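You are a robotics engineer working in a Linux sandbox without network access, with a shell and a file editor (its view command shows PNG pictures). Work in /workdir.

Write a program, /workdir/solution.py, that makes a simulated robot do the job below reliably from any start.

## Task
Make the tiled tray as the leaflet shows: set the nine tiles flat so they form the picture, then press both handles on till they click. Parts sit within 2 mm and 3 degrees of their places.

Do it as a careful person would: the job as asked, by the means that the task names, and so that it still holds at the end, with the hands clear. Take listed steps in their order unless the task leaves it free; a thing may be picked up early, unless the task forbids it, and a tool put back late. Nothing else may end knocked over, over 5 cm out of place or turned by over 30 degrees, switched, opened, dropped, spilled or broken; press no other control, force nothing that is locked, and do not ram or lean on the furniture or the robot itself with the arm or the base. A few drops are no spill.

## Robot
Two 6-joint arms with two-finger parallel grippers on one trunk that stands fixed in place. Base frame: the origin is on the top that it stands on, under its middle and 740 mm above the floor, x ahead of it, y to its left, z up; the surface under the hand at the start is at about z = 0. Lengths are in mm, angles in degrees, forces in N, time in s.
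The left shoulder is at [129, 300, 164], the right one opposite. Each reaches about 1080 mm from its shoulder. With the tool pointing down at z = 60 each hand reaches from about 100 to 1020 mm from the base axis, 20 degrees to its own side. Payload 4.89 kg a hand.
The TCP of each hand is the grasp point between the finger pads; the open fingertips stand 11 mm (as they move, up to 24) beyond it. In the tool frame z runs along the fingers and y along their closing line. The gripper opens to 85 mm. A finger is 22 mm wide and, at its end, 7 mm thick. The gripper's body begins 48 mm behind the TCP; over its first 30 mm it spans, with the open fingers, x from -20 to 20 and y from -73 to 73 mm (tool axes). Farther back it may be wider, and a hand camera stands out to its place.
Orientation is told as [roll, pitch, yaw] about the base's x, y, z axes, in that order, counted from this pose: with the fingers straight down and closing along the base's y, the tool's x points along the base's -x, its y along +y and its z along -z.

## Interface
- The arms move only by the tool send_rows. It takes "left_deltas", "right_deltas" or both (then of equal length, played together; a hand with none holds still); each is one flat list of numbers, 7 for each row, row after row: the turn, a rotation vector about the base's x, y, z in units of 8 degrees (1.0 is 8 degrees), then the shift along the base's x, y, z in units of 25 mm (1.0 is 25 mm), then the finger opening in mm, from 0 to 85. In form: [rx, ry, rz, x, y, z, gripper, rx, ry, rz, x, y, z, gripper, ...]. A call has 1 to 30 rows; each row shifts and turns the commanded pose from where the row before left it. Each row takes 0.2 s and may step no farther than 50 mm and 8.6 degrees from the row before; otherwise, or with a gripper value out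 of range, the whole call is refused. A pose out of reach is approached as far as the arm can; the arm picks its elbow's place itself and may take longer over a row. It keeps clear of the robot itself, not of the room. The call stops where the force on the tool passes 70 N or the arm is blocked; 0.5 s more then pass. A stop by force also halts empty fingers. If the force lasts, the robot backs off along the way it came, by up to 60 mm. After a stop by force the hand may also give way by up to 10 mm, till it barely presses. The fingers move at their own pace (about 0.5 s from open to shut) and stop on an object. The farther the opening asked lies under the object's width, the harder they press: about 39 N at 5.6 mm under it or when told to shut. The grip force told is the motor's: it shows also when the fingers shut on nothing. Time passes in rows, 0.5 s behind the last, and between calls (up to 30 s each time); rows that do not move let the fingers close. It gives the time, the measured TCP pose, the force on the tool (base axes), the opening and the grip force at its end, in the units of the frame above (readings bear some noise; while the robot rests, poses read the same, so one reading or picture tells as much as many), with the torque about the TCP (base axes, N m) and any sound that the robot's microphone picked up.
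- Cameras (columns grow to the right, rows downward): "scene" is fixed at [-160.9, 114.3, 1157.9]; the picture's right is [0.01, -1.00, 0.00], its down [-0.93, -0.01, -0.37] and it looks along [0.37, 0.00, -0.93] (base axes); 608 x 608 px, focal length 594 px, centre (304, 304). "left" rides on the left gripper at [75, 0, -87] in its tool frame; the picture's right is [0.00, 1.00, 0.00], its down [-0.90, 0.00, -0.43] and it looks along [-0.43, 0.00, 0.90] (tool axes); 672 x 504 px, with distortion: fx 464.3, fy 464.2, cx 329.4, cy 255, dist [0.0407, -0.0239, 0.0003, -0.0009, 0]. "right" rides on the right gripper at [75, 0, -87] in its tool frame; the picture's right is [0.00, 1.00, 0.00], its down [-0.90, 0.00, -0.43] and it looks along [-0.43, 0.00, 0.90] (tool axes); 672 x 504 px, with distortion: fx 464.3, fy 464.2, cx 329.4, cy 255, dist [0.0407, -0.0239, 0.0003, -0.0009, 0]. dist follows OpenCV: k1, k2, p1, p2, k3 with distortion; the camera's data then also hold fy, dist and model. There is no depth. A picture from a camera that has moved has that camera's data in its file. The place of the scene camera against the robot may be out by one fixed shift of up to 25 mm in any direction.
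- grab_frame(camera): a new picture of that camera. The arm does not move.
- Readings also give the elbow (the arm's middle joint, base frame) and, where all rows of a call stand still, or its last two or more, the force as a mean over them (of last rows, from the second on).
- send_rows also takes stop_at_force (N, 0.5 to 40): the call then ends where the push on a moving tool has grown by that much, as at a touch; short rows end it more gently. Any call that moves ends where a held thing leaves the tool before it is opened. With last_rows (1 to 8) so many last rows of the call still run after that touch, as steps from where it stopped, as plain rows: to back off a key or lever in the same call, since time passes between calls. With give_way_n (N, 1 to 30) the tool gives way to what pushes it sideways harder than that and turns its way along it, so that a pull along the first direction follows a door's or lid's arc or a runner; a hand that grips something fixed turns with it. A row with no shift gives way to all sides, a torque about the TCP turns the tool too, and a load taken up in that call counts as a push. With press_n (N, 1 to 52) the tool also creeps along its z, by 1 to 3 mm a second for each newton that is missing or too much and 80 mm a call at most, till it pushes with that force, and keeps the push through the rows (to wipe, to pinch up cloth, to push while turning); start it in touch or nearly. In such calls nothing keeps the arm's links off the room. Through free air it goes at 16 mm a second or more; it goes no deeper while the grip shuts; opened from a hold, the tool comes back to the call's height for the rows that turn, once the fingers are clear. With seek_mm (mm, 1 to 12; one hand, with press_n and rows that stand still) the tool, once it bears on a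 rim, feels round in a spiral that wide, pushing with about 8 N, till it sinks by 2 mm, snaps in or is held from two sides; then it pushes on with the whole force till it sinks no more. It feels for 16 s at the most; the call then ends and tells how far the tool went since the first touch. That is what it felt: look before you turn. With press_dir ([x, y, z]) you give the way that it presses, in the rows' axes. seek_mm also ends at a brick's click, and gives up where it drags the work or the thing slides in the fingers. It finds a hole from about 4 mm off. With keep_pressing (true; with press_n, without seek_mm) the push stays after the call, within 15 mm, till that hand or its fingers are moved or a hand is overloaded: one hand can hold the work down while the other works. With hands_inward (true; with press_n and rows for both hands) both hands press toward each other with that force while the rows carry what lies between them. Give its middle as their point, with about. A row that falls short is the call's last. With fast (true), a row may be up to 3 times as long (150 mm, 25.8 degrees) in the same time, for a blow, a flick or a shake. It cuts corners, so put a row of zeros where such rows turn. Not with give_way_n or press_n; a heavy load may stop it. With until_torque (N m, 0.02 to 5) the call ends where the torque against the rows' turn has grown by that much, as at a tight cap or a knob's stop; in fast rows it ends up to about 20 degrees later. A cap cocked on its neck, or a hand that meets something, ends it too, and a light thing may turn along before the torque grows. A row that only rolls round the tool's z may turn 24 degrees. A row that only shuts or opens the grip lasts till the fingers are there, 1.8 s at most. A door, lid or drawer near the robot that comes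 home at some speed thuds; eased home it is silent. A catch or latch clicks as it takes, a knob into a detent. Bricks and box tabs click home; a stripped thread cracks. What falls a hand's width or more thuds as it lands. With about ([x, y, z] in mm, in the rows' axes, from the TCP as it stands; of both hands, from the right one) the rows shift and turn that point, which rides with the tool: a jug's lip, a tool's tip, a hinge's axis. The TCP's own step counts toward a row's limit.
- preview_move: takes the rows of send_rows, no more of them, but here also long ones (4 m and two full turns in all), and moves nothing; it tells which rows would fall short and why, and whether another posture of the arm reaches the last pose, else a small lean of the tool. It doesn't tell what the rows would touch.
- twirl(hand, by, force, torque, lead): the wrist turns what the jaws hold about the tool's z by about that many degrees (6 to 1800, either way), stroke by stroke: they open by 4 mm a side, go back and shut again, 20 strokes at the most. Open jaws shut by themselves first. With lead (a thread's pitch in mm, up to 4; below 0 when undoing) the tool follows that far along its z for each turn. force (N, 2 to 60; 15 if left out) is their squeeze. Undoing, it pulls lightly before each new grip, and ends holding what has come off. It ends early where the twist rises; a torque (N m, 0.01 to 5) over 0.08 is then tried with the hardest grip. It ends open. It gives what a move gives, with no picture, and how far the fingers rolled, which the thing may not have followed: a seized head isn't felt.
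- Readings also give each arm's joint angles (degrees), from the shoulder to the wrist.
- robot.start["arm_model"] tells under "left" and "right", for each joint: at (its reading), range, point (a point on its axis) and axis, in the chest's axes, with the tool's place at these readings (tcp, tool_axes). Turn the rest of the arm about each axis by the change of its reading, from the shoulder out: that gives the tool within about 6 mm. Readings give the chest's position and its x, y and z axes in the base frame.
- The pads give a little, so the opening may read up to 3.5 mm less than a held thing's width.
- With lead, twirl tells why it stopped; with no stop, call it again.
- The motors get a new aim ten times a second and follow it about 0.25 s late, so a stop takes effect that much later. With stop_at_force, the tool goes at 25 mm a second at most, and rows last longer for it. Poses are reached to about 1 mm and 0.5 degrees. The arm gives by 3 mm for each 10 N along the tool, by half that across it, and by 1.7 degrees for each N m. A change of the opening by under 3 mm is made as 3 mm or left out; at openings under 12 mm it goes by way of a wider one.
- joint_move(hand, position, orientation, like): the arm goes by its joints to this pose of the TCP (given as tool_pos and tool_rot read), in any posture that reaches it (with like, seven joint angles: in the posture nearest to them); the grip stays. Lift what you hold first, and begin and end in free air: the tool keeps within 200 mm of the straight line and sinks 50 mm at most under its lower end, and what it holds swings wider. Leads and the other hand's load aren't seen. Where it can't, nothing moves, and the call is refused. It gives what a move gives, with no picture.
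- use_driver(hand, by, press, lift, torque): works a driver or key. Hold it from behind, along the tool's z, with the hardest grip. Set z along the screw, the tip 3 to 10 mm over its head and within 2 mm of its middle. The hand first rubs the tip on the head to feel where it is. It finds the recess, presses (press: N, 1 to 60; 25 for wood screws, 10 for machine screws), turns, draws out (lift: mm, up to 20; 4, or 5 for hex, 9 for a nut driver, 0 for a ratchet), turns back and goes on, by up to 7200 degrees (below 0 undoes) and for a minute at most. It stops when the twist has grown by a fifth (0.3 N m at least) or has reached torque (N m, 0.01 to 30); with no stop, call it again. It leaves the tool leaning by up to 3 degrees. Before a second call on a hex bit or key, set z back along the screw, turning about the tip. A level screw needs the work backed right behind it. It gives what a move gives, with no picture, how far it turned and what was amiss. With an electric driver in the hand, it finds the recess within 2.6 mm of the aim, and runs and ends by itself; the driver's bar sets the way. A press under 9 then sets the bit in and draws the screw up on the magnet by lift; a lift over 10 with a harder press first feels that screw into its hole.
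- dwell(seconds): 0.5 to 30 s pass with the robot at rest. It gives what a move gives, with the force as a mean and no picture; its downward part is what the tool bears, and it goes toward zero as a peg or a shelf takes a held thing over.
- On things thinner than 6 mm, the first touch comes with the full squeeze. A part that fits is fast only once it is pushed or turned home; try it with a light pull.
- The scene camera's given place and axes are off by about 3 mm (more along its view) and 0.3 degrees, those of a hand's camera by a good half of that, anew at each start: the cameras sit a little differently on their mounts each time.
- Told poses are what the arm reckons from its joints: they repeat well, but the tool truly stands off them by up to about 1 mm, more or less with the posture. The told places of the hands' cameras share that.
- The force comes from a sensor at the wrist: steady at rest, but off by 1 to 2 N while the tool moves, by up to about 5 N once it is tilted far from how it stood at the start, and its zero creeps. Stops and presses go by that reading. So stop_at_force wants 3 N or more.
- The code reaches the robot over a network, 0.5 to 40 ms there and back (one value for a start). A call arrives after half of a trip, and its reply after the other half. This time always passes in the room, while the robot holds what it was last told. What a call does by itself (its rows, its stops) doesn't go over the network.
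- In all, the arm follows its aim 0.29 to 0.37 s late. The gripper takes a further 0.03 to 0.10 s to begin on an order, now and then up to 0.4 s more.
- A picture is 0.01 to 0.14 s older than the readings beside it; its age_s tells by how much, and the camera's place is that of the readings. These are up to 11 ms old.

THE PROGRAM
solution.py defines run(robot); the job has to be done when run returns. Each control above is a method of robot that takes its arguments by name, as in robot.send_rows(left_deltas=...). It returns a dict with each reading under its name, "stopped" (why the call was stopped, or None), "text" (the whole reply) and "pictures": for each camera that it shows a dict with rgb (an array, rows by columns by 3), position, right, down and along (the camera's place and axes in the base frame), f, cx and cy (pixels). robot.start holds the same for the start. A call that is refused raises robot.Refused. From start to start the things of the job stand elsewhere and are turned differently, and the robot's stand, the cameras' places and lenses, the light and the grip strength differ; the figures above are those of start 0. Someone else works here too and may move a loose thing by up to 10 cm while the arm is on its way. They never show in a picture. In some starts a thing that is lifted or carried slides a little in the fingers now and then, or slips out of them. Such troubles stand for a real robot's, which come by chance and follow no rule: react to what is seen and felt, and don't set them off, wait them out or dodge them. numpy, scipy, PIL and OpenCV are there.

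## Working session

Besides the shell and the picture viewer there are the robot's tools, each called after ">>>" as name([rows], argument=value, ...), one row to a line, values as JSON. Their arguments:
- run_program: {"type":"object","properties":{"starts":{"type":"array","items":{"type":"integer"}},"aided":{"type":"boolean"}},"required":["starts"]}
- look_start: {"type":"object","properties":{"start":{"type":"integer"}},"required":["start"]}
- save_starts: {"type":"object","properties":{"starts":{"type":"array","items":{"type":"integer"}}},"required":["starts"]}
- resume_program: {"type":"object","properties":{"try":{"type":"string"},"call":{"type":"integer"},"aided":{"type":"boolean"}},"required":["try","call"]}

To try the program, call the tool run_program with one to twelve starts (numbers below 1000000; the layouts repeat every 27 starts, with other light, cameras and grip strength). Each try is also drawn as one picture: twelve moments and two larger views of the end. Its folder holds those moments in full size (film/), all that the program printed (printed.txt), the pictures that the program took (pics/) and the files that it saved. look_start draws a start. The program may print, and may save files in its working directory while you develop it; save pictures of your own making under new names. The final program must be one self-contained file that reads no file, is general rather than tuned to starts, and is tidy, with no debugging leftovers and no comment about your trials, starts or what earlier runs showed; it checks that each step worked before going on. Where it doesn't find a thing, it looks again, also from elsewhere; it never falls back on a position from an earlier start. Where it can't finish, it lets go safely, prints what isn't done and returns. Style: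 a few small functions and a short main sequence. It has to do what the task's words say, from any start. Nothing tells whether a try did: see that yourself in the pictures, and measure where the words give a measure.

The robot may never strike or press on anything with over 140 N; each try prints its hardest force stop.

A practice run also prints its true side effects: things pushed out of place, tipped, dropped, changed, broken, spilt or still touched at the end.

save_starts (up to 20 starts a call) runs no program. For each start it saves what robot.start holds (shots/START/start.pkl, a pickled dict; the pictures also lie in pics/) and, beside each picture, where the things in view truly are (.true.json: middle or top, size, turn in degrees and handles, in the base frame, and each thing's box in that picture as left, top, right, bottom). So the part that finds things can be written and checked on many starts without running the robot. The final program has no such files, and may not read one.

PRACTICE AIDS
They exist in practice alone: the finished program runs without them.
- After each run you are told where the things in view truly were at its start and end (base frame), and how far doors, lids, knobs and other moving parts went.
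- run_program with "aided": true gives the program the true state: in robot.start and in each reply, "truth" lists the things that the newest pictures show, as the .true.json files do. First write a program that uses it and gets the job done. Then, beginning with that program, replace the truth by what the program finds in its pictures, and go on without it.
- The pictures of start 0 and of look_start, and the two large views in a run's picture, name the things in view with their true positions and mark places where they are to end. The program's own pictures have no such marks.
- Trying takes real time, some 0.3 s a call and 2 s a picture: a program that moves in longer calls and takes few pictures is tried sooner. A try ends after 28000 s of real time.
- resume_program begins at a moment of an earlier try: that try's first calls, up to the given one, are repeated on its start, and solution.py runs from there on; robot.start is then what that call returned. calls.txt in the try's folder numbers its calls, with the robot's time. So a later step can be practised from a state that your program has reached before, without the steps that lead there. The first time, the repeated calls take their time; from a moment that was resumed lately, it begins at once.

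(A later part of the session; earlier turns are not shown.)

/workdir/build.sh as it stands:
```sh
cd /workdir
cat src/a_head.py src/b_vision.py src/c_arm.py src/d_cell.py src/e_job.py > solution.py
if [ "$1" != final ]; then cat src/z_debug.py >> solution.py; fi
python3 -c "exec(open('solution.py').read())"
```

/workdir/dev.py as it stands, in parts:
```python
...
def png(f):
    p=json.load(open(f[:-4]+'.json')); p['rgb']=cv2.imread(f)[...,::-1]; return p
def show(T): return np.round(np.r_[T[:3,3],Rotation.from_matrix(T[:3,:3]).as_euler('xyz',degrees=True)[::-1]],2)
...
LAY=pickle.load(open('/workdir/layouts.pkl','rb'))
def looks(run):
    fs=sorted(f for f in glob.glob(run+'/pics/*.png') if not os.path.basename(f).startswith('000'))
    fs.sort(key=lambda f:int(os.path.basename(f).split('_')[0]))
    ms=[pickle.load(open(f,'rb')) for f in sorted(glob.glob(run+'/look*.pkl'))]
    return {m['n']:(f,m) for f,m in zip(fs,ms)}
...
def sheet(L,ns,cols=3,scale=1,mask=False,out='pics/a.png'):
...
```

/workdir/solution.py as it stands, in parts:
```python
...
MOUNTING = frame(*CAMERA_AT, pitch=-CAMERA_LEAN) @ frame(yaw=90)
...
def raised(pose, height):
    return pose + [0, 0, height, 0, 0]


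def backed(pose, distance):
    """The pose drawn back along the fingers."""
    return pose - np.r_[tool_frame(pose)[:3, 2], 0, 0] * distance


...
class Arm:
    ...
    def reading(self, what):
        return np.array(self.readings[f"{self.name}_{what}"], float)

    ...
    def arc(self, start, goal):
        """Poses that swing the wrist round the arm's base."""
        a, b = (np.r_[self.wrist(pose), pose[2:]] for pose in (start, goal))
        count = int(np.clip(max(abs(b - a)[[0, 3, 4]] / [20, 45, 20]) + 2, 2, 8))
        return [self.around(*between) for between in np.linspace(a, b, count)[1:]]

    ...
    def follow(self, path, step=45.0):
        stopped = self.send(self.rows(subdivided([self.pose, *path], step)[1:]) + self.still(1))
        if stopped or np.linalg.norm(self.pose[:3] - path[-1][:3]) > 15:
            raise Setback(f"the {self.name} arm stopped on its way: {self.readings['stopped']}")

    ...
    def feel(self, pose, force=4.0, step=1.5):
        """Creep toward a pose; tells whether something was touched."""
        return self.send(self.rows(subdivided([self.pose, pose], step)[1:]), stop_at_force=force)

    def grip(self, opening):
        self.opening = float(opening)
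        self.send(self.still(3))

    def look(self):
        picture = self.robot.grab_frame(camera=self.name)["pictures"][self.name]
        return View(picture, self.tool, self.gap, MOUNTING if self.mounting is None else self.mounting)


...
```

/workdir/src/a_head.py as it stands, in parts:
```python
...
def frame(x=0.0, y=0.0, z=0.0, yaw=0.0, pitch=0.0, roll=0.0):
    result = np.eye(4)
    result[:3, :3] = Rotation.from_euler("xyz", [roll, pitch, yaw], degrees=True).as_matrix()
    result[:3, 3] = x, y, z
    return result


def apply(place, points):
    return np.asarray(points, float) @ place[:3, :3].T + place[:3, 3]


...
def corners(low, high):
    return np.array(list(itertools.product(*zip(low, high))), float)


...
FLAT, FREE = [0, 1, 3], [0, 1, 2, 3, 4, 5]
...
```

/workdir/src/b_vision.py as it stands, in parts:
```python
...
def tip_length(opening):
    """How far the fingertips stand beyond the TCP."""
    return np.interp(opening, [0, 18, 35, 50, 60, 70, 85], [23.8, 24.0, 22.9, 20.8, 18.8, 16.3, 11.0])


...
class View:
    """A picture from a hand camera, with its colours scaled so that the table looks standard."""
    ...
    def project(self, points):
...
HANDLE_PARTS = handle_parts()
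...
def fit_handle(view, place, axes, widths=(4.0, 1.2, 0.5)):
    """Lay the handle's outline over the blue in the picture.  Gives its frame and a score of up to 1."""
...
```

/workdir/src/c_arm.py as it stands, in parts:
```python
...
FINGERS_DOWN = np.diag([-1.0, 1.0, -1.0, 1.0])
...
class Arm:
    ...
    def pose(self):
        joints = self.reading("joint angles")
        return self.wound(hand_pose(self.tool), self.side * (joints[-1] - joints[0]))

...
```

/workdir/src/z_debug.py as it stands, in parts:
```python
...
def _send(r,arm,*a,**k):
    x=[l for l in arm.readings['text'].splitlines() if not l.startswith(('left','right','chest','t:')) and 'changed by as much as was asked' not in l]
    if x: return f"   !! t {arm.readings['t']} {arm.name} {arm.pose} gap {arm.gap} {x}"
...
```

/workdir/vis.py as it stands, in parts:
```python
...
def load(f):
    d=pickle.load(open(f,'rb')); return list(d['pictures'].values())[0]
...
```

>>> run_program(starts=[0])

```text
start 0: the program ran to its end; ended at 466 s after 306 calls; force stops 0; side effects: none; picture: runs/010_start0/film.png
truly, at the start (base frame, mm): oak board middle [337.0, -23.0, 12.0], turned 179.0 degrees; sun tile middle [260.0, -336.0, 5.0], turned -121.0 degrees; flag tile middle [441.0, 246.0, 5.0], turned 43.0 degrees; swallow tile middle [313.0, 134.0, 5.0], turned 76.0 degrees; foresail tile middle [122.0, -108.0, 5.0], turned 29.0 degrees; mainsail tile middle [147.0, 169.0, 5.0], turned 3.0 degrees; lighthouse tile middle [157.0, 70.0, 5.0], turned -75.0 degrees; sardine tile middle [277.0, -188.0, 5.0], turned 95.0 degrees; hull tile middle [264.0, -478.0, 5.0], turned -86.0 degrees; wave tile middle [267.0, 440.0, 5.0], turned -18.0 degrees; tray handle middle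 [322.0, 303.0, 8.0], turned -66.0 degrees; tray handle middle [172.0, -326.0, 8.0], turned -1.0 degrees; grout box middle [692.0, 457.0, 85.0], turned -86.0 degrees; leaflet middle [605.0, -83.0, 133.0], turned -81.0 degrees
truly, at the end (base frame, mm): oak board middle [337.0, -23.0, 12.0], turned 179.0 degrees; sun tile middle [260.0, -336.0, 5.0], turned -121.0 degrees; flag tile middle [441.0, 246.0, 5.0], turned 43.0 degrees; foresail tile middle [122.0, -108.0, 5.0], turned 29.0 degrees; sardine tile middle [277.0, -188.0, 5.0], turned 95.0 degrees; hull tile middle [264.0, -478.0, 5.0], turned -86.0 degrees; wave tile middle [267.0, 440.0, 5.0], turned -18.0 degrees; tray handle middle [322.0, 303.0, 8.0], turned -66.0 degrees; tray handle middle [368.0, -423.0, 8.0], turned 142.0 degrees; felt pad box middle [642.0, -511.0, 55.0], turned -100.0 degrees; cork sheet box middle [642.0, -503.0, 20.0], turned -94.0 degrees; leaflet middle [606.0, -83.0, 133.0], turned -81.0 degrees
.05 439.3   10.   -18.48   0.     0.  ]
   flag [441.79 245.12  10.    43.02   0.     0.  ]
   second handle [312.32 320.8    9.91  23.68  -0.    94.  ]
   mainsail [146.77 169.61  10.     2.53   0.     0.  ]
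   lighthouse [156.41  68.78  10.   -75.29   0.     0.  ]
   first handle [ 385.23 -434.71    9.91 -127.22    0.     94.  ]
   !! t 421.2 right [-215.1 -812.2  369.5 -141.    -0.1] gap 85.1 ['stops so far: 1']
plan first handle: left pick [ 393.55 -388.29   28.6   -37.22  -24.  ] put [467.86 447.13  20.1  -28.76  70.  ] previews 136 looks 47 t 421.2 cpu 124
   !! t 433.2 left [ 375.7  -374.6    79.2   -36.94  -24.  ] gap 38.4 ['stops so far: 1']
    fit first handle look 48 [ 1.17 -0.1  -1.47  0.02 -0.22 -0.  ] 0.94
   !! t 434.9 left [ 389.6  -386.4    41.9   -37.48  -24.  ] gap 38.4 ['stops so far: 1']
   !! t 437.1 left [ 394.7  -390.2    28.5   -37.48  -23.8 ] gap 38.4 ['stops so far: 1']
   !! t 438.9 left [ 393.4  -391.     28.3   -37.48  -24.1 ] gap 38.4 ['stops so far: 1']
   !! t 440.0 left [ 394.5  -389.9    28.2   -37.48  -24.1 ] gap 38.4 ['stops so far: 1']
   !! t 441.0 left [ 394.4  -389.9    28.2   -37.48  -23.8 ] gap 38.4 ['stops so far: 1']
   !! t 442.0 left [ 394.5  -390.1    29.2   -37.48  -24.1 ] gap 38.4 ['stops so far: 1']
   !! t 443.1 left [ 393.3  -390.     28.2   -37.48  -24.  ] gap 38.4 ['stops so far: 1']
   !! t 444.5 left [ 393.6  -390.     28.3   -37.46  -24.1 ] gap 17.9 ['stops so far: 1']
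   !! t 445.9 left [ 384.2  -382.9    56.1   -37.46  -24.1 ] gap 17.9 ['stops so far: 1']
  picked first handle gap 17.9 dz [ 0.25 -0.26  0.57]
   !! t 452.5 left [467.5  447.1   51.1  -28.77  70.2 ] gap 17.9 ['the left forearm leant on something, up to 40 N', 'stops so far: 2', 'stopped in row 29 (left hand): the arm was blocked; the commanded pose is now the measured one']
Setback: the left arm stopped on its way: stopped in row 29 (left hand): the arm was blocked; the commanded pose is now the measured one
   !! t 453.9 left [467.4  447.1   76.5  -28.78  70.3 ] gap 17.9 ['the left forearm leant on something, up to 5 N', 'stops so far: 2']
   !! t 460.4 left [ 393.8  -390.5    52.9   -37.56  -24.1 ] gap 17.9 ['stops so far: 2']
   !! t 463.1 left [ 393.9  -390.7    28.    -37.56  -24.1 ] gap 17.9 ['stops so far: 2']
   !! t 464.5 left [ 393.9  -390.7    28.    -37.56  -24.1 ] gap 26.0 ['stops so far: 2']
   !! t 466.1 left [ 376.   -376.7    78.6   -37.56  -24.1 ] gap 26.0 ['stops so far: 2']
Not done: first handle, second handle.
```

```bash
cd /workdir && grep -v "stops so far: [0-9]*'\]$" runs/010_start0/printed.txt | grep -v '^   [a-z]' | cut -c1-260
```

```text
survey: looks 8 board [ 341.  -23.    0. -180.    0.    0.] missing []
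plan first handle: left pick [ 174.92 -283.7    28.6   179.    -24.  ] put [399.06 373.43  20.1  -26.78  70.  ] previews 12 looks 8 t 77.0 cpu 37
calibrated left [-1.49  0.94 -3.58 -0.08 -0.13  0.07] board [336.61 -23.61   0.   178.99   0.     0.  ]
    fit first handle look 15 [-1.01 -0.24 -3.49  0.01 -0.14 -0.  ] 0.82
  picked first handle gap 17.9 dz [ 0.01  0.1  -0.01]
   !! t 130.8 left [444.6  349.8   41.2  -26.81  69.7 ] gap 26.0 ['the left forearm leant on something, up to 20 N']
plan first handle: left pick [400.   420.    50.46  63.22   0.  ] put [229.63 -21.73  64.46  88.99   0.  ] previews 22 looks 15 t 130.8 cpu 39
   !! t 131.7 left [445.   349.6   40.5  -26.81  69.6 ] gap 34.0 ['the left forearm leant on something, up to 22 N', 'stops so far: 1', 'stopped in row 1 (left hand): the arm was blocked; the commanded pose is now the measured one']
Setback: the left arm stopped on its way: stopped in row 1 (left hand): the arm was blocked; the commanded pose is now the measured one
survey: looks 33 board [336.61 -23.61   0.   178.99   0.     0.  ] missing ['first handle']
Setback: the first handle isn't to be seen
survey: looks 34 board [336.61 -23.61   0.   178.99   0.     0.  ] missing []
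plan first handle: right pick [396.42 372.57  28.6   -0.44 -24.  ] put [ 371.85 -397.11   20.1   -62.81   70.  ] previews 92 looks 34 t 305.6 cpu 116
calibrated right [-0.55 -0.14 -0.27 -0.06  0.11  0.29] board [336.64 -23.51   0.   179.07   0.     0.  ]
    fit first handle look 41 [-0.37 -0.03 -0.36 -0.03  0.38 -0.  ] 0.94
  picked first handle gap 17.9 dz [-0.    0.1   0.06]
plan first handle: right pick [ 400.   -360.     50.46   27.19    0.  ] put [229.65 -21.77  64.46  89.07   0.  ] previews 102 looks 41 t 364.9 cpu 118
    fit first handle look 42 None 0.41
Setback: the first handle isn't where it was
survey: looks 43 board [336.64 -23.51   0.   179.07   0.     0.  ] missing []
plan first handle: right pick [ 422.07 -331.02   28.6   -38.35  -24.  ] put [ 416.36 -394.5    20.1   -69.93   70.  ] previews 116 looks 43 t 375.1 cpu 119
    fit first handle look 44 None 0.25
Setback: the first handle isn't where it was
survey: looks 45 board [336.64 -23.51   0.   179.07   0.     0.  ] missing []
plan first handle: right pick [ 391.85 -386.42   28.6   -38.55  -24.  ] put [ 416.36 -394.5    20.1   -69.93   70.  ] previews 121 looks 45 t 386.4 cpu 122
    fit first handle look 46 [ 0.84 -0.08 -1.21 -0.02  0.25 -0.  ] 0.93
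Setback: the fingers didn't close on the first handle
survey: looks 47 board [336.64 -23.51   0.   179.07   0.     0.  ] missing []
plan first handle: left pick [ 393.55 -388.29   28.6   -37.22  -24.  ] put [467.86 447.13  20.1  -28.76  70.  ] previews 136 looks 47 t 421.2 cpu 124
    fit first handle look 48 [ 1.17 -0.1  -1.47  0.02 -0.22 -0.  ] 0.94
  picked first handle gap 17.9 dz [ 0.25 -0.26  0.57]
   !! t 452.5 left [467.5  447.1   51.1  -28.77  70.2 ] gap 17.9 ['the left forearm leant on something, up to 40 N', 'stops so far: 2', 'stopped in row 29 (left hand): the arm was blocked; the commanded pose is now the measured one']
Setback: the left arm stopped on its way: stopped in row 29 (left hand): the arm was blocked; the commanded pose is now the measured one
Not done: first handle, second handle.
```

View /workdir/runs/010_start0/film.png

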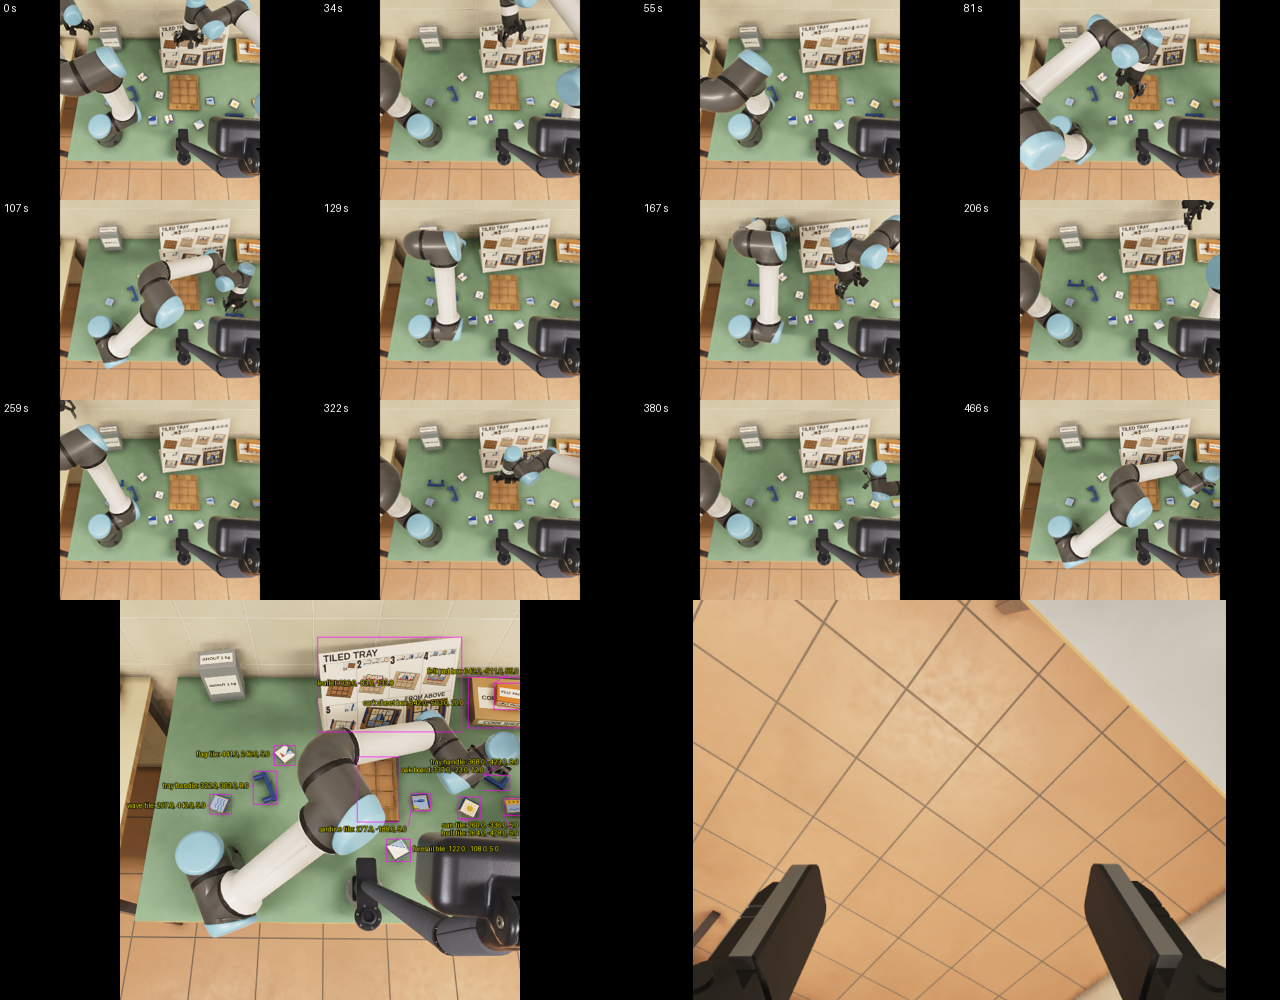

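```bash
cd /workdir && python3 -c "
exec(open('dev.py').read())
for k in range(27):
    o={}
    for t in LAY[k]:
        if 'tile' in t['name'] or 'handle' in t['name'] or 'oak' in t['name']: continue
        c=apply(frame(*t['centre'],t['yaw']),corners(-np.array(t['size'])/2,np.array(t['size'])/2))
        o[t['name']]=f\"{t['name']} x{c[:,0].min():.0f} y{c[:,1].min():.0f}..{c[:,1].max():.0f} z{c[:,2].max():.0f}\"
    print(k,'; '.join(o.values()))
L=looks('runs/010_start0'); sheet(L,[15,34,41,42,43,44,45,46,47],3,.7)
"; ls runs/010_start0/film
```

```text
0 leaflet x477 y-306..140 z266; grout box x653 y395..519 z170; door plate box x611 y857..1011 z110
1 leaflet x526 y-133..293 z266; grout box x653 y495..619 z170
2 leaflet x488 y-294..152 z266; grout box x653 y295..419 z170
3 leaflet x493 y-431..-5 z266; grout box x653 y295..419 z170; felt pad box x599 y-666..-556 z70; cork sheet box x550 y-719..-487 z40
4 grout box x653 y345..469 z170; leaflet x507 y-373..59 z266; felt pad box x599 y-616..-506 z70; cork sheet box x550 y-669..-437 z40
5 leaflet x468 y-220..220 z266; grout box x653 y295..419 z170; felt pad box x599 y-666..-556 z70; cork sheet box x550 y-719..-487 z40
6 grout box x653 y395..519 z170; leaflet x494 y-323..107 z266; felt pad box x599 y-566..-456 z70; cork sheet box x550 y-619..-387 z40
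7 grout box x653 y395..519 z170; leaflet x500 y-274..166 z266
8 leaflet x493 y-362..62 z266; grout box x653 y295..419 z170
9 grout box x653 y495..619 z170; leaflet x515 y-116..314 z266
10 leaflet x492 y-464..-34 z266; grout box x653 y295..419 z170; felt pad box x599 y-666..-556 z70; cork sheet box x550 y-719..-487 z40
11 grout box x653 y345..469 z170; leaflet x477 y-399..49 z266
12 felt pad box x599 y-366..-256 z70; cork sheet box x550 y-419..-187 z40; grout box x653 y595..719 z170; leaflet x495 y-83..355 z266
13 leaflet x470 y-203..237 z266; grout box x653 y495..619 z170
14 leaflet x506 y-361..65 z266; grout box x653 y296..420 z170; felt pad box x599 y-665..-555 z70; cork sheet box x550 y-718..-486 z40
15 leaflet x510 y-162..262 z266; grout box x653 y395..519 z170; felt pad box x599 y-566..-456 z70
16 leaflet x503 y-125..295 z266; grout box x653 y495..619 z170
17 leaflet x400 y-232..198 z266; grout box x553 y345..469 z170
18 leaflet x376 y-288..172 z266; grout box x603 y395..519 z170
19 grout box x653 y246..370 z170; leaflet x479 y-321..103 z266; felt pad box x599 y-715..-605 z70; cork sheet box x550 y-768..-536 z40
20 leaflet x445 y-492..-60 z266; grout box x603 y245..369 z170
21 leaflet x493 y-423..17 z266; grout box x653 y245..369 z170; felt pad box x599 y-715..-605 z70; cork sheet box x550 y-768..-536 z40
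22 leaflet x465 y-119..311 z266; grout box x653 y396..520 z170; felt pad box x599 y-566..-456 z70
23 leaflet x510 y-406..30 z266; grout box x653 y295..419 z170; felt pad box x599 y-665..-555 z70; cork sheet box x550 y-718..-486 z40
24 leaflet x494 y-106..324 z266; grout box x653 y495..619 z170
25 leaflet x469 y-144..280 z266; grout box x653 y395..519 z170; door plate box x611 y857..1011 z110
26 grout box x653 y395..519 z170; leaflet x485 y-187..249 z266
00_0s.png
01_34s.png
02_55s.png
03_81s.png
04_107s.png
05_129s.png
06_167s.png
07_206s.png
08_259s.png
09_322s.png
10_380s.png
11_466s.png
```

View /workdir/pics/a.png

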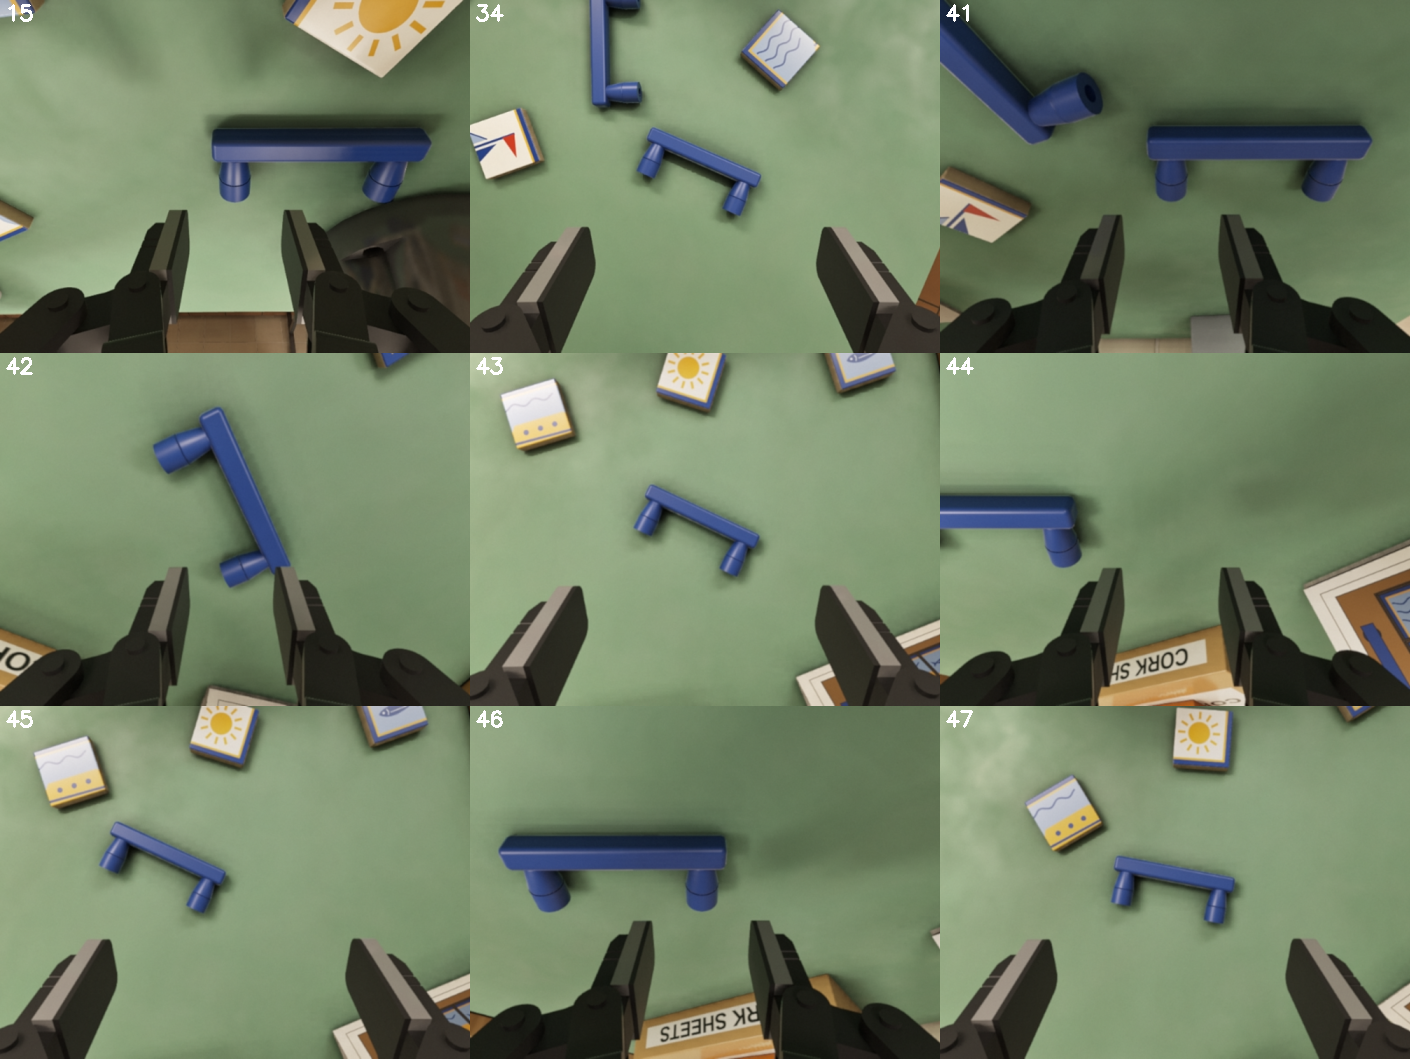

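```bash
cd /workdir && awk '{print substr($0,1,150)}' runs/010_start0/calls.txt | sed -n '185,232p'; cat explib.py | head -50
```

```text
185 312.8 s send_rows
186 315.2 s send_rows
187 315.2 s grab_frame
188 315.3 s preview_move
189 318.9 s send_rows
190 318.9 s grab_frame
191 319.0 s preview_move
192 321.8 s send_rows
193 321.9 s grab_frame
194 321.9 s preview_move
195 327.1 s send_rows
196 327.1 s grab_frame
197 327.2 s preview_move
198 332.4 s send_rows
199 332.4 s grab_frame
200 332.5 s preview_move
201 335.3 s send_rows
202 335.3 s grab_frame
203 336.3 s preview_move
204 340.5 s send_rows
205 340.5 s grab_frame
206 342.0 s send_rows
207 343.0 s send_rows
208 345.0 s send_rows
209 346.1 s send_rows
210 347.1 s send_rows
211 348.5 s send_rows
212 349.9 s send_rows
213 350.0 s preview_move
214 356.6 s send_rows
215 358.6 s send_rows
216 361.9 s send_rows
217 363.3 s send_rows
218 364.9 s send_rows
219 365.0 s preview_move
220 365.1 s preview_move
221 365.1 s preview_move
222 369.5 s send_rows
223 369.5 s grab_frame
224 371.1 s send_rows
225 372.7 s send_rows
226 372.7 s preview_move
227 375.1 s send_rows
228 375.2 s grab_frame
229 376.7 s preview_move
230 376.7 s preview_move
231 376.8 s preview_move
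232 376.8 s preview_move
import numpy as np, cv2, pickle
from scipy.spatial.transform import Rotation as Rot
R0=np.diag([-1.,1,-1])
def rot(r=0,p=0,y=0): return Rot.from_euler('xyz',[r,p,y],degrees=True).as_matrix()@R0
class Arm:
    def __init__(s,robot,h):
        s.r=robot;s.h=h;s.last=robot.start;s.g=85
    def pose(s):
        return np.array(s.last[s.h+'_tool_pos']),rot(*s.last[s.h+'_tool_rot'])
    def go(s,p,R=None,g=None,step=40,**kw):
        p0,Ra=s.pose()
        if R is None:R=Ra
        if g is not None:s.g=g
        rv=Rot.from_matrix(R@Ra.T).as_rotvec(degrees=True); d=np.array(p)-p0
        n=int(max(1,np.ceil(np.linalg.norm(d)/step),np.ceil(np.linalg.norm(rv)/8)))
        row=list(rv/n/8)+list(d/n/25)+[s.g]
        while n>0:
            k=min(n,30);n-=k
            s.last=s.r.send_rows(**{s.h+'_deltas':[float(v) for v in row*k]},**kw)
            if s.last['stopped']: print('stopped',s.last['stopped']);break
        return s.last
    def pic(s,name):
        r=s.r.grab_frame(camera=s.h)
        pickle.dump(r,open(name+'.pkl','wb'))
        return r
```

```bash
cd /workdir && sed -i "s/('left','right','chest','t:'))/('left','right','chest','t:','stops so far'))/" src/z_debug.py && cat > exp.sh <<'E'
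cd /workdir; sh build.sh; cat >> solution.py <<'F'

def resume_arm(robot,name):
    st=dict(robot.start); 
    if 'arm_model' not in st: st['arm_model']={n:{'point':[[60,s*420,0]]} for n,s in (('left',1),('right',-1))}
    return Arm(robot,name,st)
def say(arm,tag=''): print(tag,'t',arm.readings['t'],arm.pose,'gap',arm.gap,'F',arm.reading('force'),'T',arm.reading('wrist_torque'))
F
cat $1 >> solution.py
E
cat > x1.py <<'E'
def run(robot):
    print(robot.start.keys())
    arm=resume_arm(robot,'right'); arm.mounting=MOUNTING@frame(-0.55,-0.14,-0.27,-0.06,0.11,0.29); arm.opening=10
    say(arm); arm.look(); robot.grab_frame(camera='scene')
    put=np.array([371.85,-397.11,20.1,-62.81,70.])
    arm.follow([raised(arm.pose,30)]+arm.arc(raised(arm.pose,30),raised(put,60))+[raised(put,25)]); say(arm); arm.look()
    print(arm.feel(raised(put,-7),step=2)); say(arm); arm.look()
    arm.grip(26); say(arm); arm.look()
    arm.follow([backed(arm.pose,15)],step=5); say(arm); arm.look()
    arm.follow([backed(arm.pose,40)],step=15); say(arm); arm.look()
E
sh exp.sh x1.py
```

```text
(no output)
```

>>> resume_program(try="010_start0", call=212)

```text
start 0: the program crashed; ended at 354 s after 3 calls; force stops 0; side effects: wr cork sheet box was pushed out of place; picture: runs/011_start0/film.png
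truly, at the start (base frame, mm): oak board middle [337.0, -23.0, 12.0], turned 179.0 degrees; sun tile middle [260.0, -336.0, 5.0], turned -121.0 degrees; flag tile middle [441.0, 246.0, 5.0], turned 43.0 degrees; swallow tile middle [313.0, 134.0, 5.0], turned 76.0 degrees; foresail tile middle [122.0, -108.0, 5.0], turned 29.0 degrees; mainsail tile middle [147.0, 169.0, 5.0], turned 3.0 degrees; lighthouse tile middle [157.0, 70.0, 5.0], turned -75.0 degrees; sardine tile middle [277.0, -188.0, 5.0], turned 95.0 degrees; hull tile middle [264.0, -478.0, 5.0], turned -86.0 degrees; wave tile middle [267.0, 440.0, 5.0], turned -18.0 degrees; tray handle middle [322.0, 303.0, 8.0], turned -66.0 degrees; tray handle middle [172.0, -326.0, 8.0], turned -1.0 degrees; grout box middle [692.0, 457.0, 85.0], turned -86.0 degrees; leaflet middle [605.0, -83.0, 133.0], turned -81.0 degrees
truly, at the end (base frame, mm): oak board middle [337.0, -23.0, 12.0], turned 179.0 degrees; sun tile middle [260.0, -336.0, 5.0], turned -121.0 degrees; flag tile middle [441.0, 246.0, 5.0], turned 43.0 degrees; swallow tile middle [313.0, 134.0, 5.0], turned 76.0 degrees; foresail tile middle [122.0, -108.0, 5.0], turned 29.0 degrees; mainsail tile middle [147.0, 169.0, 5.0], turned 3.0 degrees; lighthouse tile middle [157.0, 70.0, 5.0], turned -75.0 degrees; sardine tile middle [277.0, -188.0, 5.0], turned 95.0 degrees; wave tile middle [267.0, 440.0, 5.0], turned -18.0 degrees; tray handle middle [322.0, 303.0, 8.0], turned -66.0 degrees; tray handle middle [518.0, -106.0, 8.0], turned 138.0 degrees; leaflet middle [645.0, -298.0, 133.0], turned -82.0 degrees; cork sheet box middle [658.0, -619.0, 20.0], turned -82.0 degrees
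dict_keys(['stopped', 'text', 't', 'left_tool_pos', 'left_tool_rot', 'left_force', 'left_wrist_torque', 'left_finger_gap', 'left_grip_force', 'left_joint angles', 'left_elbow', 'right_tool_pos', 'right_tool_rot', 'right_force', 'right_wrist_torque', 'right_finger_gap', 'right_grip_force', 'right_joint angles', 'right_elbow', "right joints allow a turn about the tool's z of", 'chest position', 'chest axes', 'stops so far', 'pictures', 'arm_model'])
 t 349.9 [384.4  373.1   55.8   -0.04 -24.  ] gap 17.9 F [-0.6  0.4 -1.1] T [-0.07 -0.1  -0.03]
   !! t 354.0 right [ 503.6 -238.6   82.3  -44.    41.2] gap 10.3 ['stopped in row 18 (right hand): the held thing left the tool; the commanded pose is now the measured one']
Traceback (most recent call last):
  File "solution.py", line 1332, in run
    arm.follow([raised(arm.pose,30)]+arm.arc(raised(arm.pose,30),raised(put,60))+[raised(put,25)]); say(arm); arm.look()
    ~~~~~~~~~~^^^^^^^^^^^^^^^^^^^^^^^^^^^^^^^^^^^^^^^^^^^^^^^^^^^^^^^^^^^^^^^^^^^^^^^^^^^^^^^^^^^^
  File "solution.py", line 677, in follow
    raise Setback(f"the {self.name} arm stopped on its way: {self.readings['stopped']}")
<run_path>.Setback: the right arm stopped on its way: stopped in row 18 (right hand): the held thing left the tool; the commanded pose is now the measured one
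```

```bash
cd /workdir && cp runs/011_start0/pics/*right.png pics/ 2>/dev/null; ls runs/011_start0/pics; sed -i '/^    arm.follow(\[raised(arm.pose,30)\]/d' x1.py && sh exp.sh x1.py
```

```text
248_right.json
248_right.png
249_scene.json
249_scene.png
```

>>> resume_program(try="010_start0", call=215)

```text
start 0: the program ran to its end; ended at 367 s after 10 calls; force stops 0; side effects: none; picture: runs/012_start0/film.png
truly, at the start (base frame, mm): oak board middle [337.0, -23.0, 12.0], turned 179.0 degrees; sun tile middle [260.0, -336.0, 5.0], turned -121.0 degrees; flag tile middle [441.0, 246.0, 5.0], turned 43.0 degrees; swallow tile middle [313.0, 134.0, 5.0], turned 76.0 degrees; foresail tile middle [122.0, -108.0, 5.0], turned 29.0 degrees; mainsail tile middle [147.0, 169.0, 5.0], turned 3.0 degrees; lighthouse tile middle [157.0, 70.0, 5.0], turned -75.0 degrees; sardine tile middle [277.0, -188.0, 5.0], turned 95.0 degrees; hull tile middle [264.0, -478.0, 5.0], turned -86.0 degrees; wave tile middle [267.0, 440.0, 5.0], turned -18.0 degrees; tray handle middle [322.0, 303.0, 8.0], turned -66.0 degrees; tray handle middle [172.0, -326.0, 8.0], turned -1.0 degrees; grout box middle [692.0, 457.0, 85.0], turned -86.0 degrees; leaflet middle [605.0, -83.0, 133.0], turned -81.0 degrees
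truly, at the end (base frame, mm): oak board middle [337.0, -23.0, 12.0], turned 179.0 degrees; sun tile middle [260.0, -336.0, 5.0], turned -121.0 degrees; flag tile middle [441.0, 246.0, 5.0], turned 43.0 degrees; swallow tile middle [313.0, 134.0, 5.0], turned 76.0 degrees; foresail tile middle [122.0, -108.0, 5.0], turned 29.0 degrees; mainsail tile middle [147.0, 169.0, 5.0], turned 3.0 degrees; lighthouse tile middle [157.0, 70.0, 5.0], turned -75.0 degrees; sardine tile middle [277.0, -188.0, 5.0], turned 95.0 degrees; hull tile middle [264.0, -478.0, 5.0], turned -86.0 degrees; wave tile middle [267.0, 440.0, 5.0], turned -18.0 degrees; tray handle middle [322.0, 303.0, 8.0], turned -66.0 degrees; tray handle middle [395.0, -359.0, 8.0], turned 137.0 degrees; cork sheet box middle [642.0, -503.0, 20.0], turned -94.0 degrees; felt pad box middle [642.0, -511.0, 55.0], turned -100.0 degrees; leaflet middle [605.0, -83.0, 133.0], turned -81.0 degrees
dict_keys(['stopped', 'text', 't', 'left_tool_pos', 'left_tool_rot', 'left_force', 'left_wrist_torque', 'left_finger_gap', 'left_grip_force', 'left_joint angles', 'left_elbow', 'right_tool_pos', 'right_tool_rot', 'right_force', 'right_wrist_torque', 'right_finger_gap', 'right_grip_force', 'right_joint angles', 'right_elbow', "right joints allow a turn about the tool's z of", 'chest position', 'chest axes', 'stops so far', 'pictures', 'arm_model'])
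 t 358.6 [ 372.   -397.1    45.2   -62.64   70.  ] gap 17.9 F [0.  1.4 1.9] T [-0.32 -0.06  0.1 ]
True
 t 362.2 [ 372.1  -397.4    20.7   -63.16   69.7 ] gap 17.9 F [ 1.3 -0.1  7.5] T [-0.88 -0.26  0.22]
 t 363.7 [ 372.2  -397.5    21.1   -63.11   70.  ] gap 26.0 F [-0.2  1.5  2.9] T [-0.34 -0.07  0.08]
 t 365.4 [ 378.7  -410.     25.8   -63.11   70.3 ] gap 26.0 F [0.3 1.2 1.4] T [-0.23  0.    0.11]
 t 366.8 [ 395.8 -443.2   39.5  -63.2   70.3] gap 26.0 F [0.4 1.3 1.5] T [-0.25  0.    0.13]
```

```bash
cd /workdir && python3 - <<'E'
import cv2,glob,numpy as np
fs=['runs/011_start0/pics/248_right.png']+sorted(glob.glob('runs/012_start0/pics/*right.png')); print(fs)
ims=[cv2.imread(f) for f in fs]
ims=[np.uint8(255*(i/255.)**0.7) for i in ims]
cv2.imwrite('pics/a.png',np.vstack([np.hstack(ims[i:i+3]) for i in (0,3)]))
E
```

```text
['runs/011_start0/pics/248_right.png', 'runs/012_start0/pics/252_right.png', 'runs/012_start0/pics/255_right.png', 'runs/012_start0/pics/257_right.png', 'runs/012_start0/pics/259_right.png', 'runs/012_start0/pics/261_right.png']
```

View /workdir/pics/a.png

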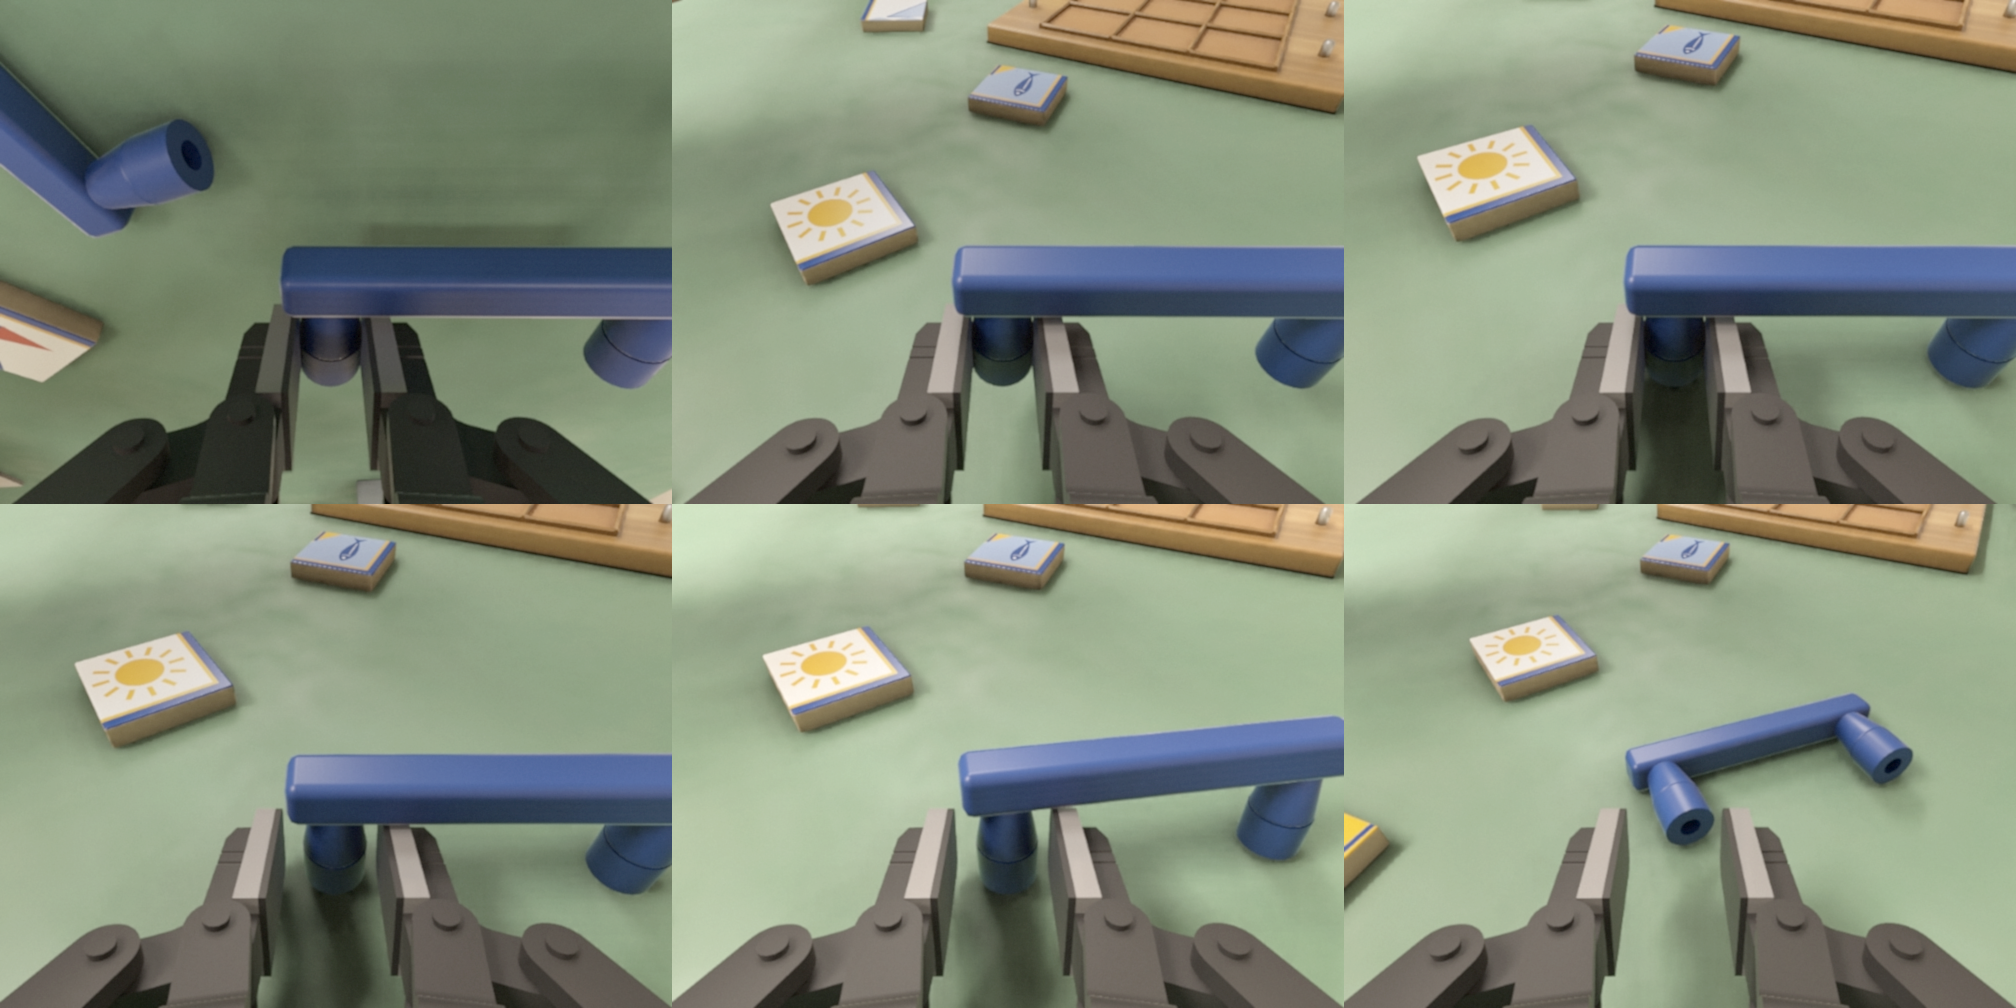

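```bash
cd /workdir && cat > t14.py <<'E'
exec(open('dev.py').read()); exec(open('src/c_arm.py').read())
import glob
fs=sorted(glob.glob('runs/012_start0/pics/*right.png')); ms=[pickle.load(open(f,'rb')) for f in sorted(glob.glob('runs/012_start0/look*.pkl'))]
tool = frame(roll=-70) @ frame(0, -12, 1.8 + tip_length(18), yaw=90) @ FINGERS_DOWN
for f,m in list(zip(fs,ms))[:4]:
    v=View(png(f),m['tool'],m['gap'],m['mounting'])
    best=max((fit_handle(v,(m['tool'] if m is ms[0] else ms[1]['tool'])@np.linalg.inv(frame(x)@tool),FREE,(4,1.2,.5)) for x in (42,-42)),key=score_of)
    print(show(best[0]),best[1],'tool in handle',show(np.linalg.inv(best[0])@m['tool']))
    print(apply(np.linalg.inv(best[0])@m['tool'],[[11,9,24],[11,9,14],[11,9,4],[-11,9,24]]))
print(show(frame(42)@tool))
E
python3 t14.py
cat > x1.py <<'E'
def run(robot):
    arm=resume_arm(robot,'right'); arm.mounting=MOUNTING@frame(-0.55,-0.14,-0.27,-0.06,0.11,0.29); arm.opening=10
    put=np.array([371.85,-397.11,20.1,-62.81,70.])
    print(arm.feel(raised(put,-7),step=2)); say(arm)
    arm.grip(26); say(arm); arm.look()
    b=backed(arm.pose,25); b[2]=arm.pose[2]
    arm.follow([b],step=8); say(arm); arm.look()
    arm.follow([backed(arm.pose,30)],step=15); say(arm); arm.look()
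E
sh exp.sh x1.py
```

```text
[ 398.87 -349.63   17.71 -163.76   10.16   -6.17] 0.8836452960968018 tool in handle [  33.61   34.2    37.85 -103.45  -63.44 -153.96]
[[29.54  6.65 36.28]
 [27.14 15.48 40.29]
 [24.73 24.32 44.31]
 [31.82 16.22 16.6 ]]
[ 399.6  -351.32   -5.58 -162.24    8.9    -5.39] 0.8776491284370422 tool in handle [  35.7    32.31   35.39 -101.58  -64.06 -158.06]
[[30.71  4.9  34.08]
 [28.73 13.82 38.13]
 [26.74 22.74 42.19]
 [32.64 14.32 14.29]]
[ 400.73 -353.25   -4.96 -158.67    5.62   -4.62] 0.9029382467269897 tool in handle [  39.91   28.32   32.5   -98.17  -65.22 -165.43]
[[33.33  1.22 31.8 ]
 [32.09 10.28 35.85]
 [30.84 19.33 39.91]
 [34.64 10.35 11.82]]
[ 403.35 -357.     -6.03 -153.76    8.51    3.78] 0.9021942019462585 tool in handle [  40.33   39.09   35.71 -116.33  -72.14 -151.26]
[[31.39 12.8  38.4 ]
 [30.79 22.42 41.09]
 [30.18 32.03 43.78]
 [34.38 18.85 17.46]]
[  42.     20.14   20.1   -90.    -70.   -180.  ]
```

>>> resume_program(try="010_start0", call=215)

```text
start 0: the program ran to its end; ended at 366 s after 7 calls; force stops 0; side effects: none; picture: runs/013_start0/film.png
truly, at the start (base frame, mm): oak board middle [337.0, -23.0, 12.0], turned 179.0 degrees; sun tile middle [260.0, -336.0, 5.0], turned -121.0 degrees; flag tile middle [441.0, 246.0, 5.0], turned 43.0 degrees; swallow tile middle [313.0, 134.0, 5.0], turned 76.0 degrees; foresail tile middle [122.0, -108.0, 5.0], turned 29.0 degrees; mainsail tile middle [147.0, 169.0, 5.0], turned 3.0 degrees; lighthouse tile middle [157.0, 70.0, 5.0], turned -75.0 degrees; sardine tile middle [277.0, -188.0, 5.0], turned 95.0 degrees; hull tile middle [264.0, -478.0, 5.0], turned -86.0 degrees; wave tile middle [267.0, 440.0, 5.0], turned -18.0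 degrees; tray handle middle [322.0, 303.0, 8.0], turned -66.0 degrees; tray handle middle [172.0, -326.0, 8.0], turned -1.0 degrees; grout box middle [692.0, 457.0, 85.0], turned -86.0 degrees; leaflet middle [605.0, -83.0, 133.0], turned -81.0 degrees
truly, at the end (base frame, mm): oak board middle [337.0, -23.0, 12.0], turned 179.0 degrees; sun tile middle [260.0, -336.0, 5.0], turned -121.0 degrees; flag tile middle [441.0, 246.0, 5.0], turned 43.0 degrees; swallow tile middle [313.0, 134.0, 5.0], turned 76.0 degrees; foresail tile middle [122.0, -108.0, 5.0], turned 29.0 degrees; mainsail tile middle [147.0, 169.0, 5.0], turned 3.0 degrees; lighthouse tile middle [157.0, 70.0, 5.0], turned -75.0 degrees; sardine tile middle [277.0, -188.0, 5.0], turned 95.0 degrees; hull tile middle [264.0, -478.0, 5.0], turned -86.0 degrees; wave tile middle [267.0, 440.0, 5.0], turned -18.0 degrees; tray handle middle [322.0, 303.0, 8.0], turned -66.0 degrees; tray handle middle [401.0, -360.0, 21.0], turned -63.0 degrees; cork sheet box middle [642.0, -503.0, 20.0], turned -94.0 degrees; felt pad box middle [642.0, -511.0, 55.0], turned -100.0 degrees; leaflet middle [605.0, -83.0, 133.0], turned -81.0 degrees
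True
 t 362.1 [ 372.2  -397.3    21.    -63.16   69.7 ] gap 17.9 F [-0.1  0.6  1.4] T [-0.22 -0.02  0.03]
 t 363.6 [ 372.2  -397.3    21.1   -63.13   69.9 ] gap 26.0 F [-0.3  1.7  2.8] T [-0.37 -0.06  0.06]
 t 365.0 [ 382.9  -418.5    21.4   -63.11   70.1 ] gap 26.0 F [-0.2  1.2  1.8] T [-0.26 -0.04  0.06]
 t 366.3 [ 394.9  -443.6    31.1   -63.11   70.2 ] gap 26.0 F [-0.2  0.6  1.3] T [-0.18 -0.02  0.01]
```

```bash
cd /workdir && cat > t14.py <<'E'
exec(open('dev.py').read()); exec(open('src/c_arm.py').read())
import glob
fs=sorted(glob.glob('runs/013_start0/pics/*right.png')); ms=[pickle.load(open(f,'rb')) for f in sorted(glob.glob('runs/013_start0/look*.pkl'))]
ims=[]
for f,m in list(zip(fs,ms))[1:]:
    v=View(png(f),m['tool'],m['gap'],m['mounting'])
    pl,s=fit_handle(v,frame(401,-360,0,-153),FLAT,(1.2,.5)); print(show(pl),s)
    im=np.uint8(255*(cv2.imread(f)/255.)**.7); im=cv2.resize(im,None,fx=2,fy=2)
    for part in HANDLE_PARTS:
        h=cv2.convexHull(np.int32((v.project(apply(pl,part))*2+.5)*16)); cv2.polylines(im,[h],True,(0,255,255),1,shift=4)
    im[cv2.resize(cv2.Canny(np.uint8(v.open*255),50,100),None,fx=2,fy=2)>100]=(0,0,255)
    b=cv2.cvtColor(cv2.resize(np.uint8(v.blue*255),None,fx=2,fy=2),cv2.COLOR_GRAY2BGR)
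    ims.append(np.hstack([im[250:800,450:],b[250:800,450:]]))
cv2.imwrite('pics/a.png',np.vstack(ims))
E
python3 t14.py
```

```text
[ 400.9  -360.89    0.   -152.52    0.      0.  ] 0.8598926663398743
[ 400.52 -360.91    0.   -152.31    0.      0.  ] 0.8628866076469421
```

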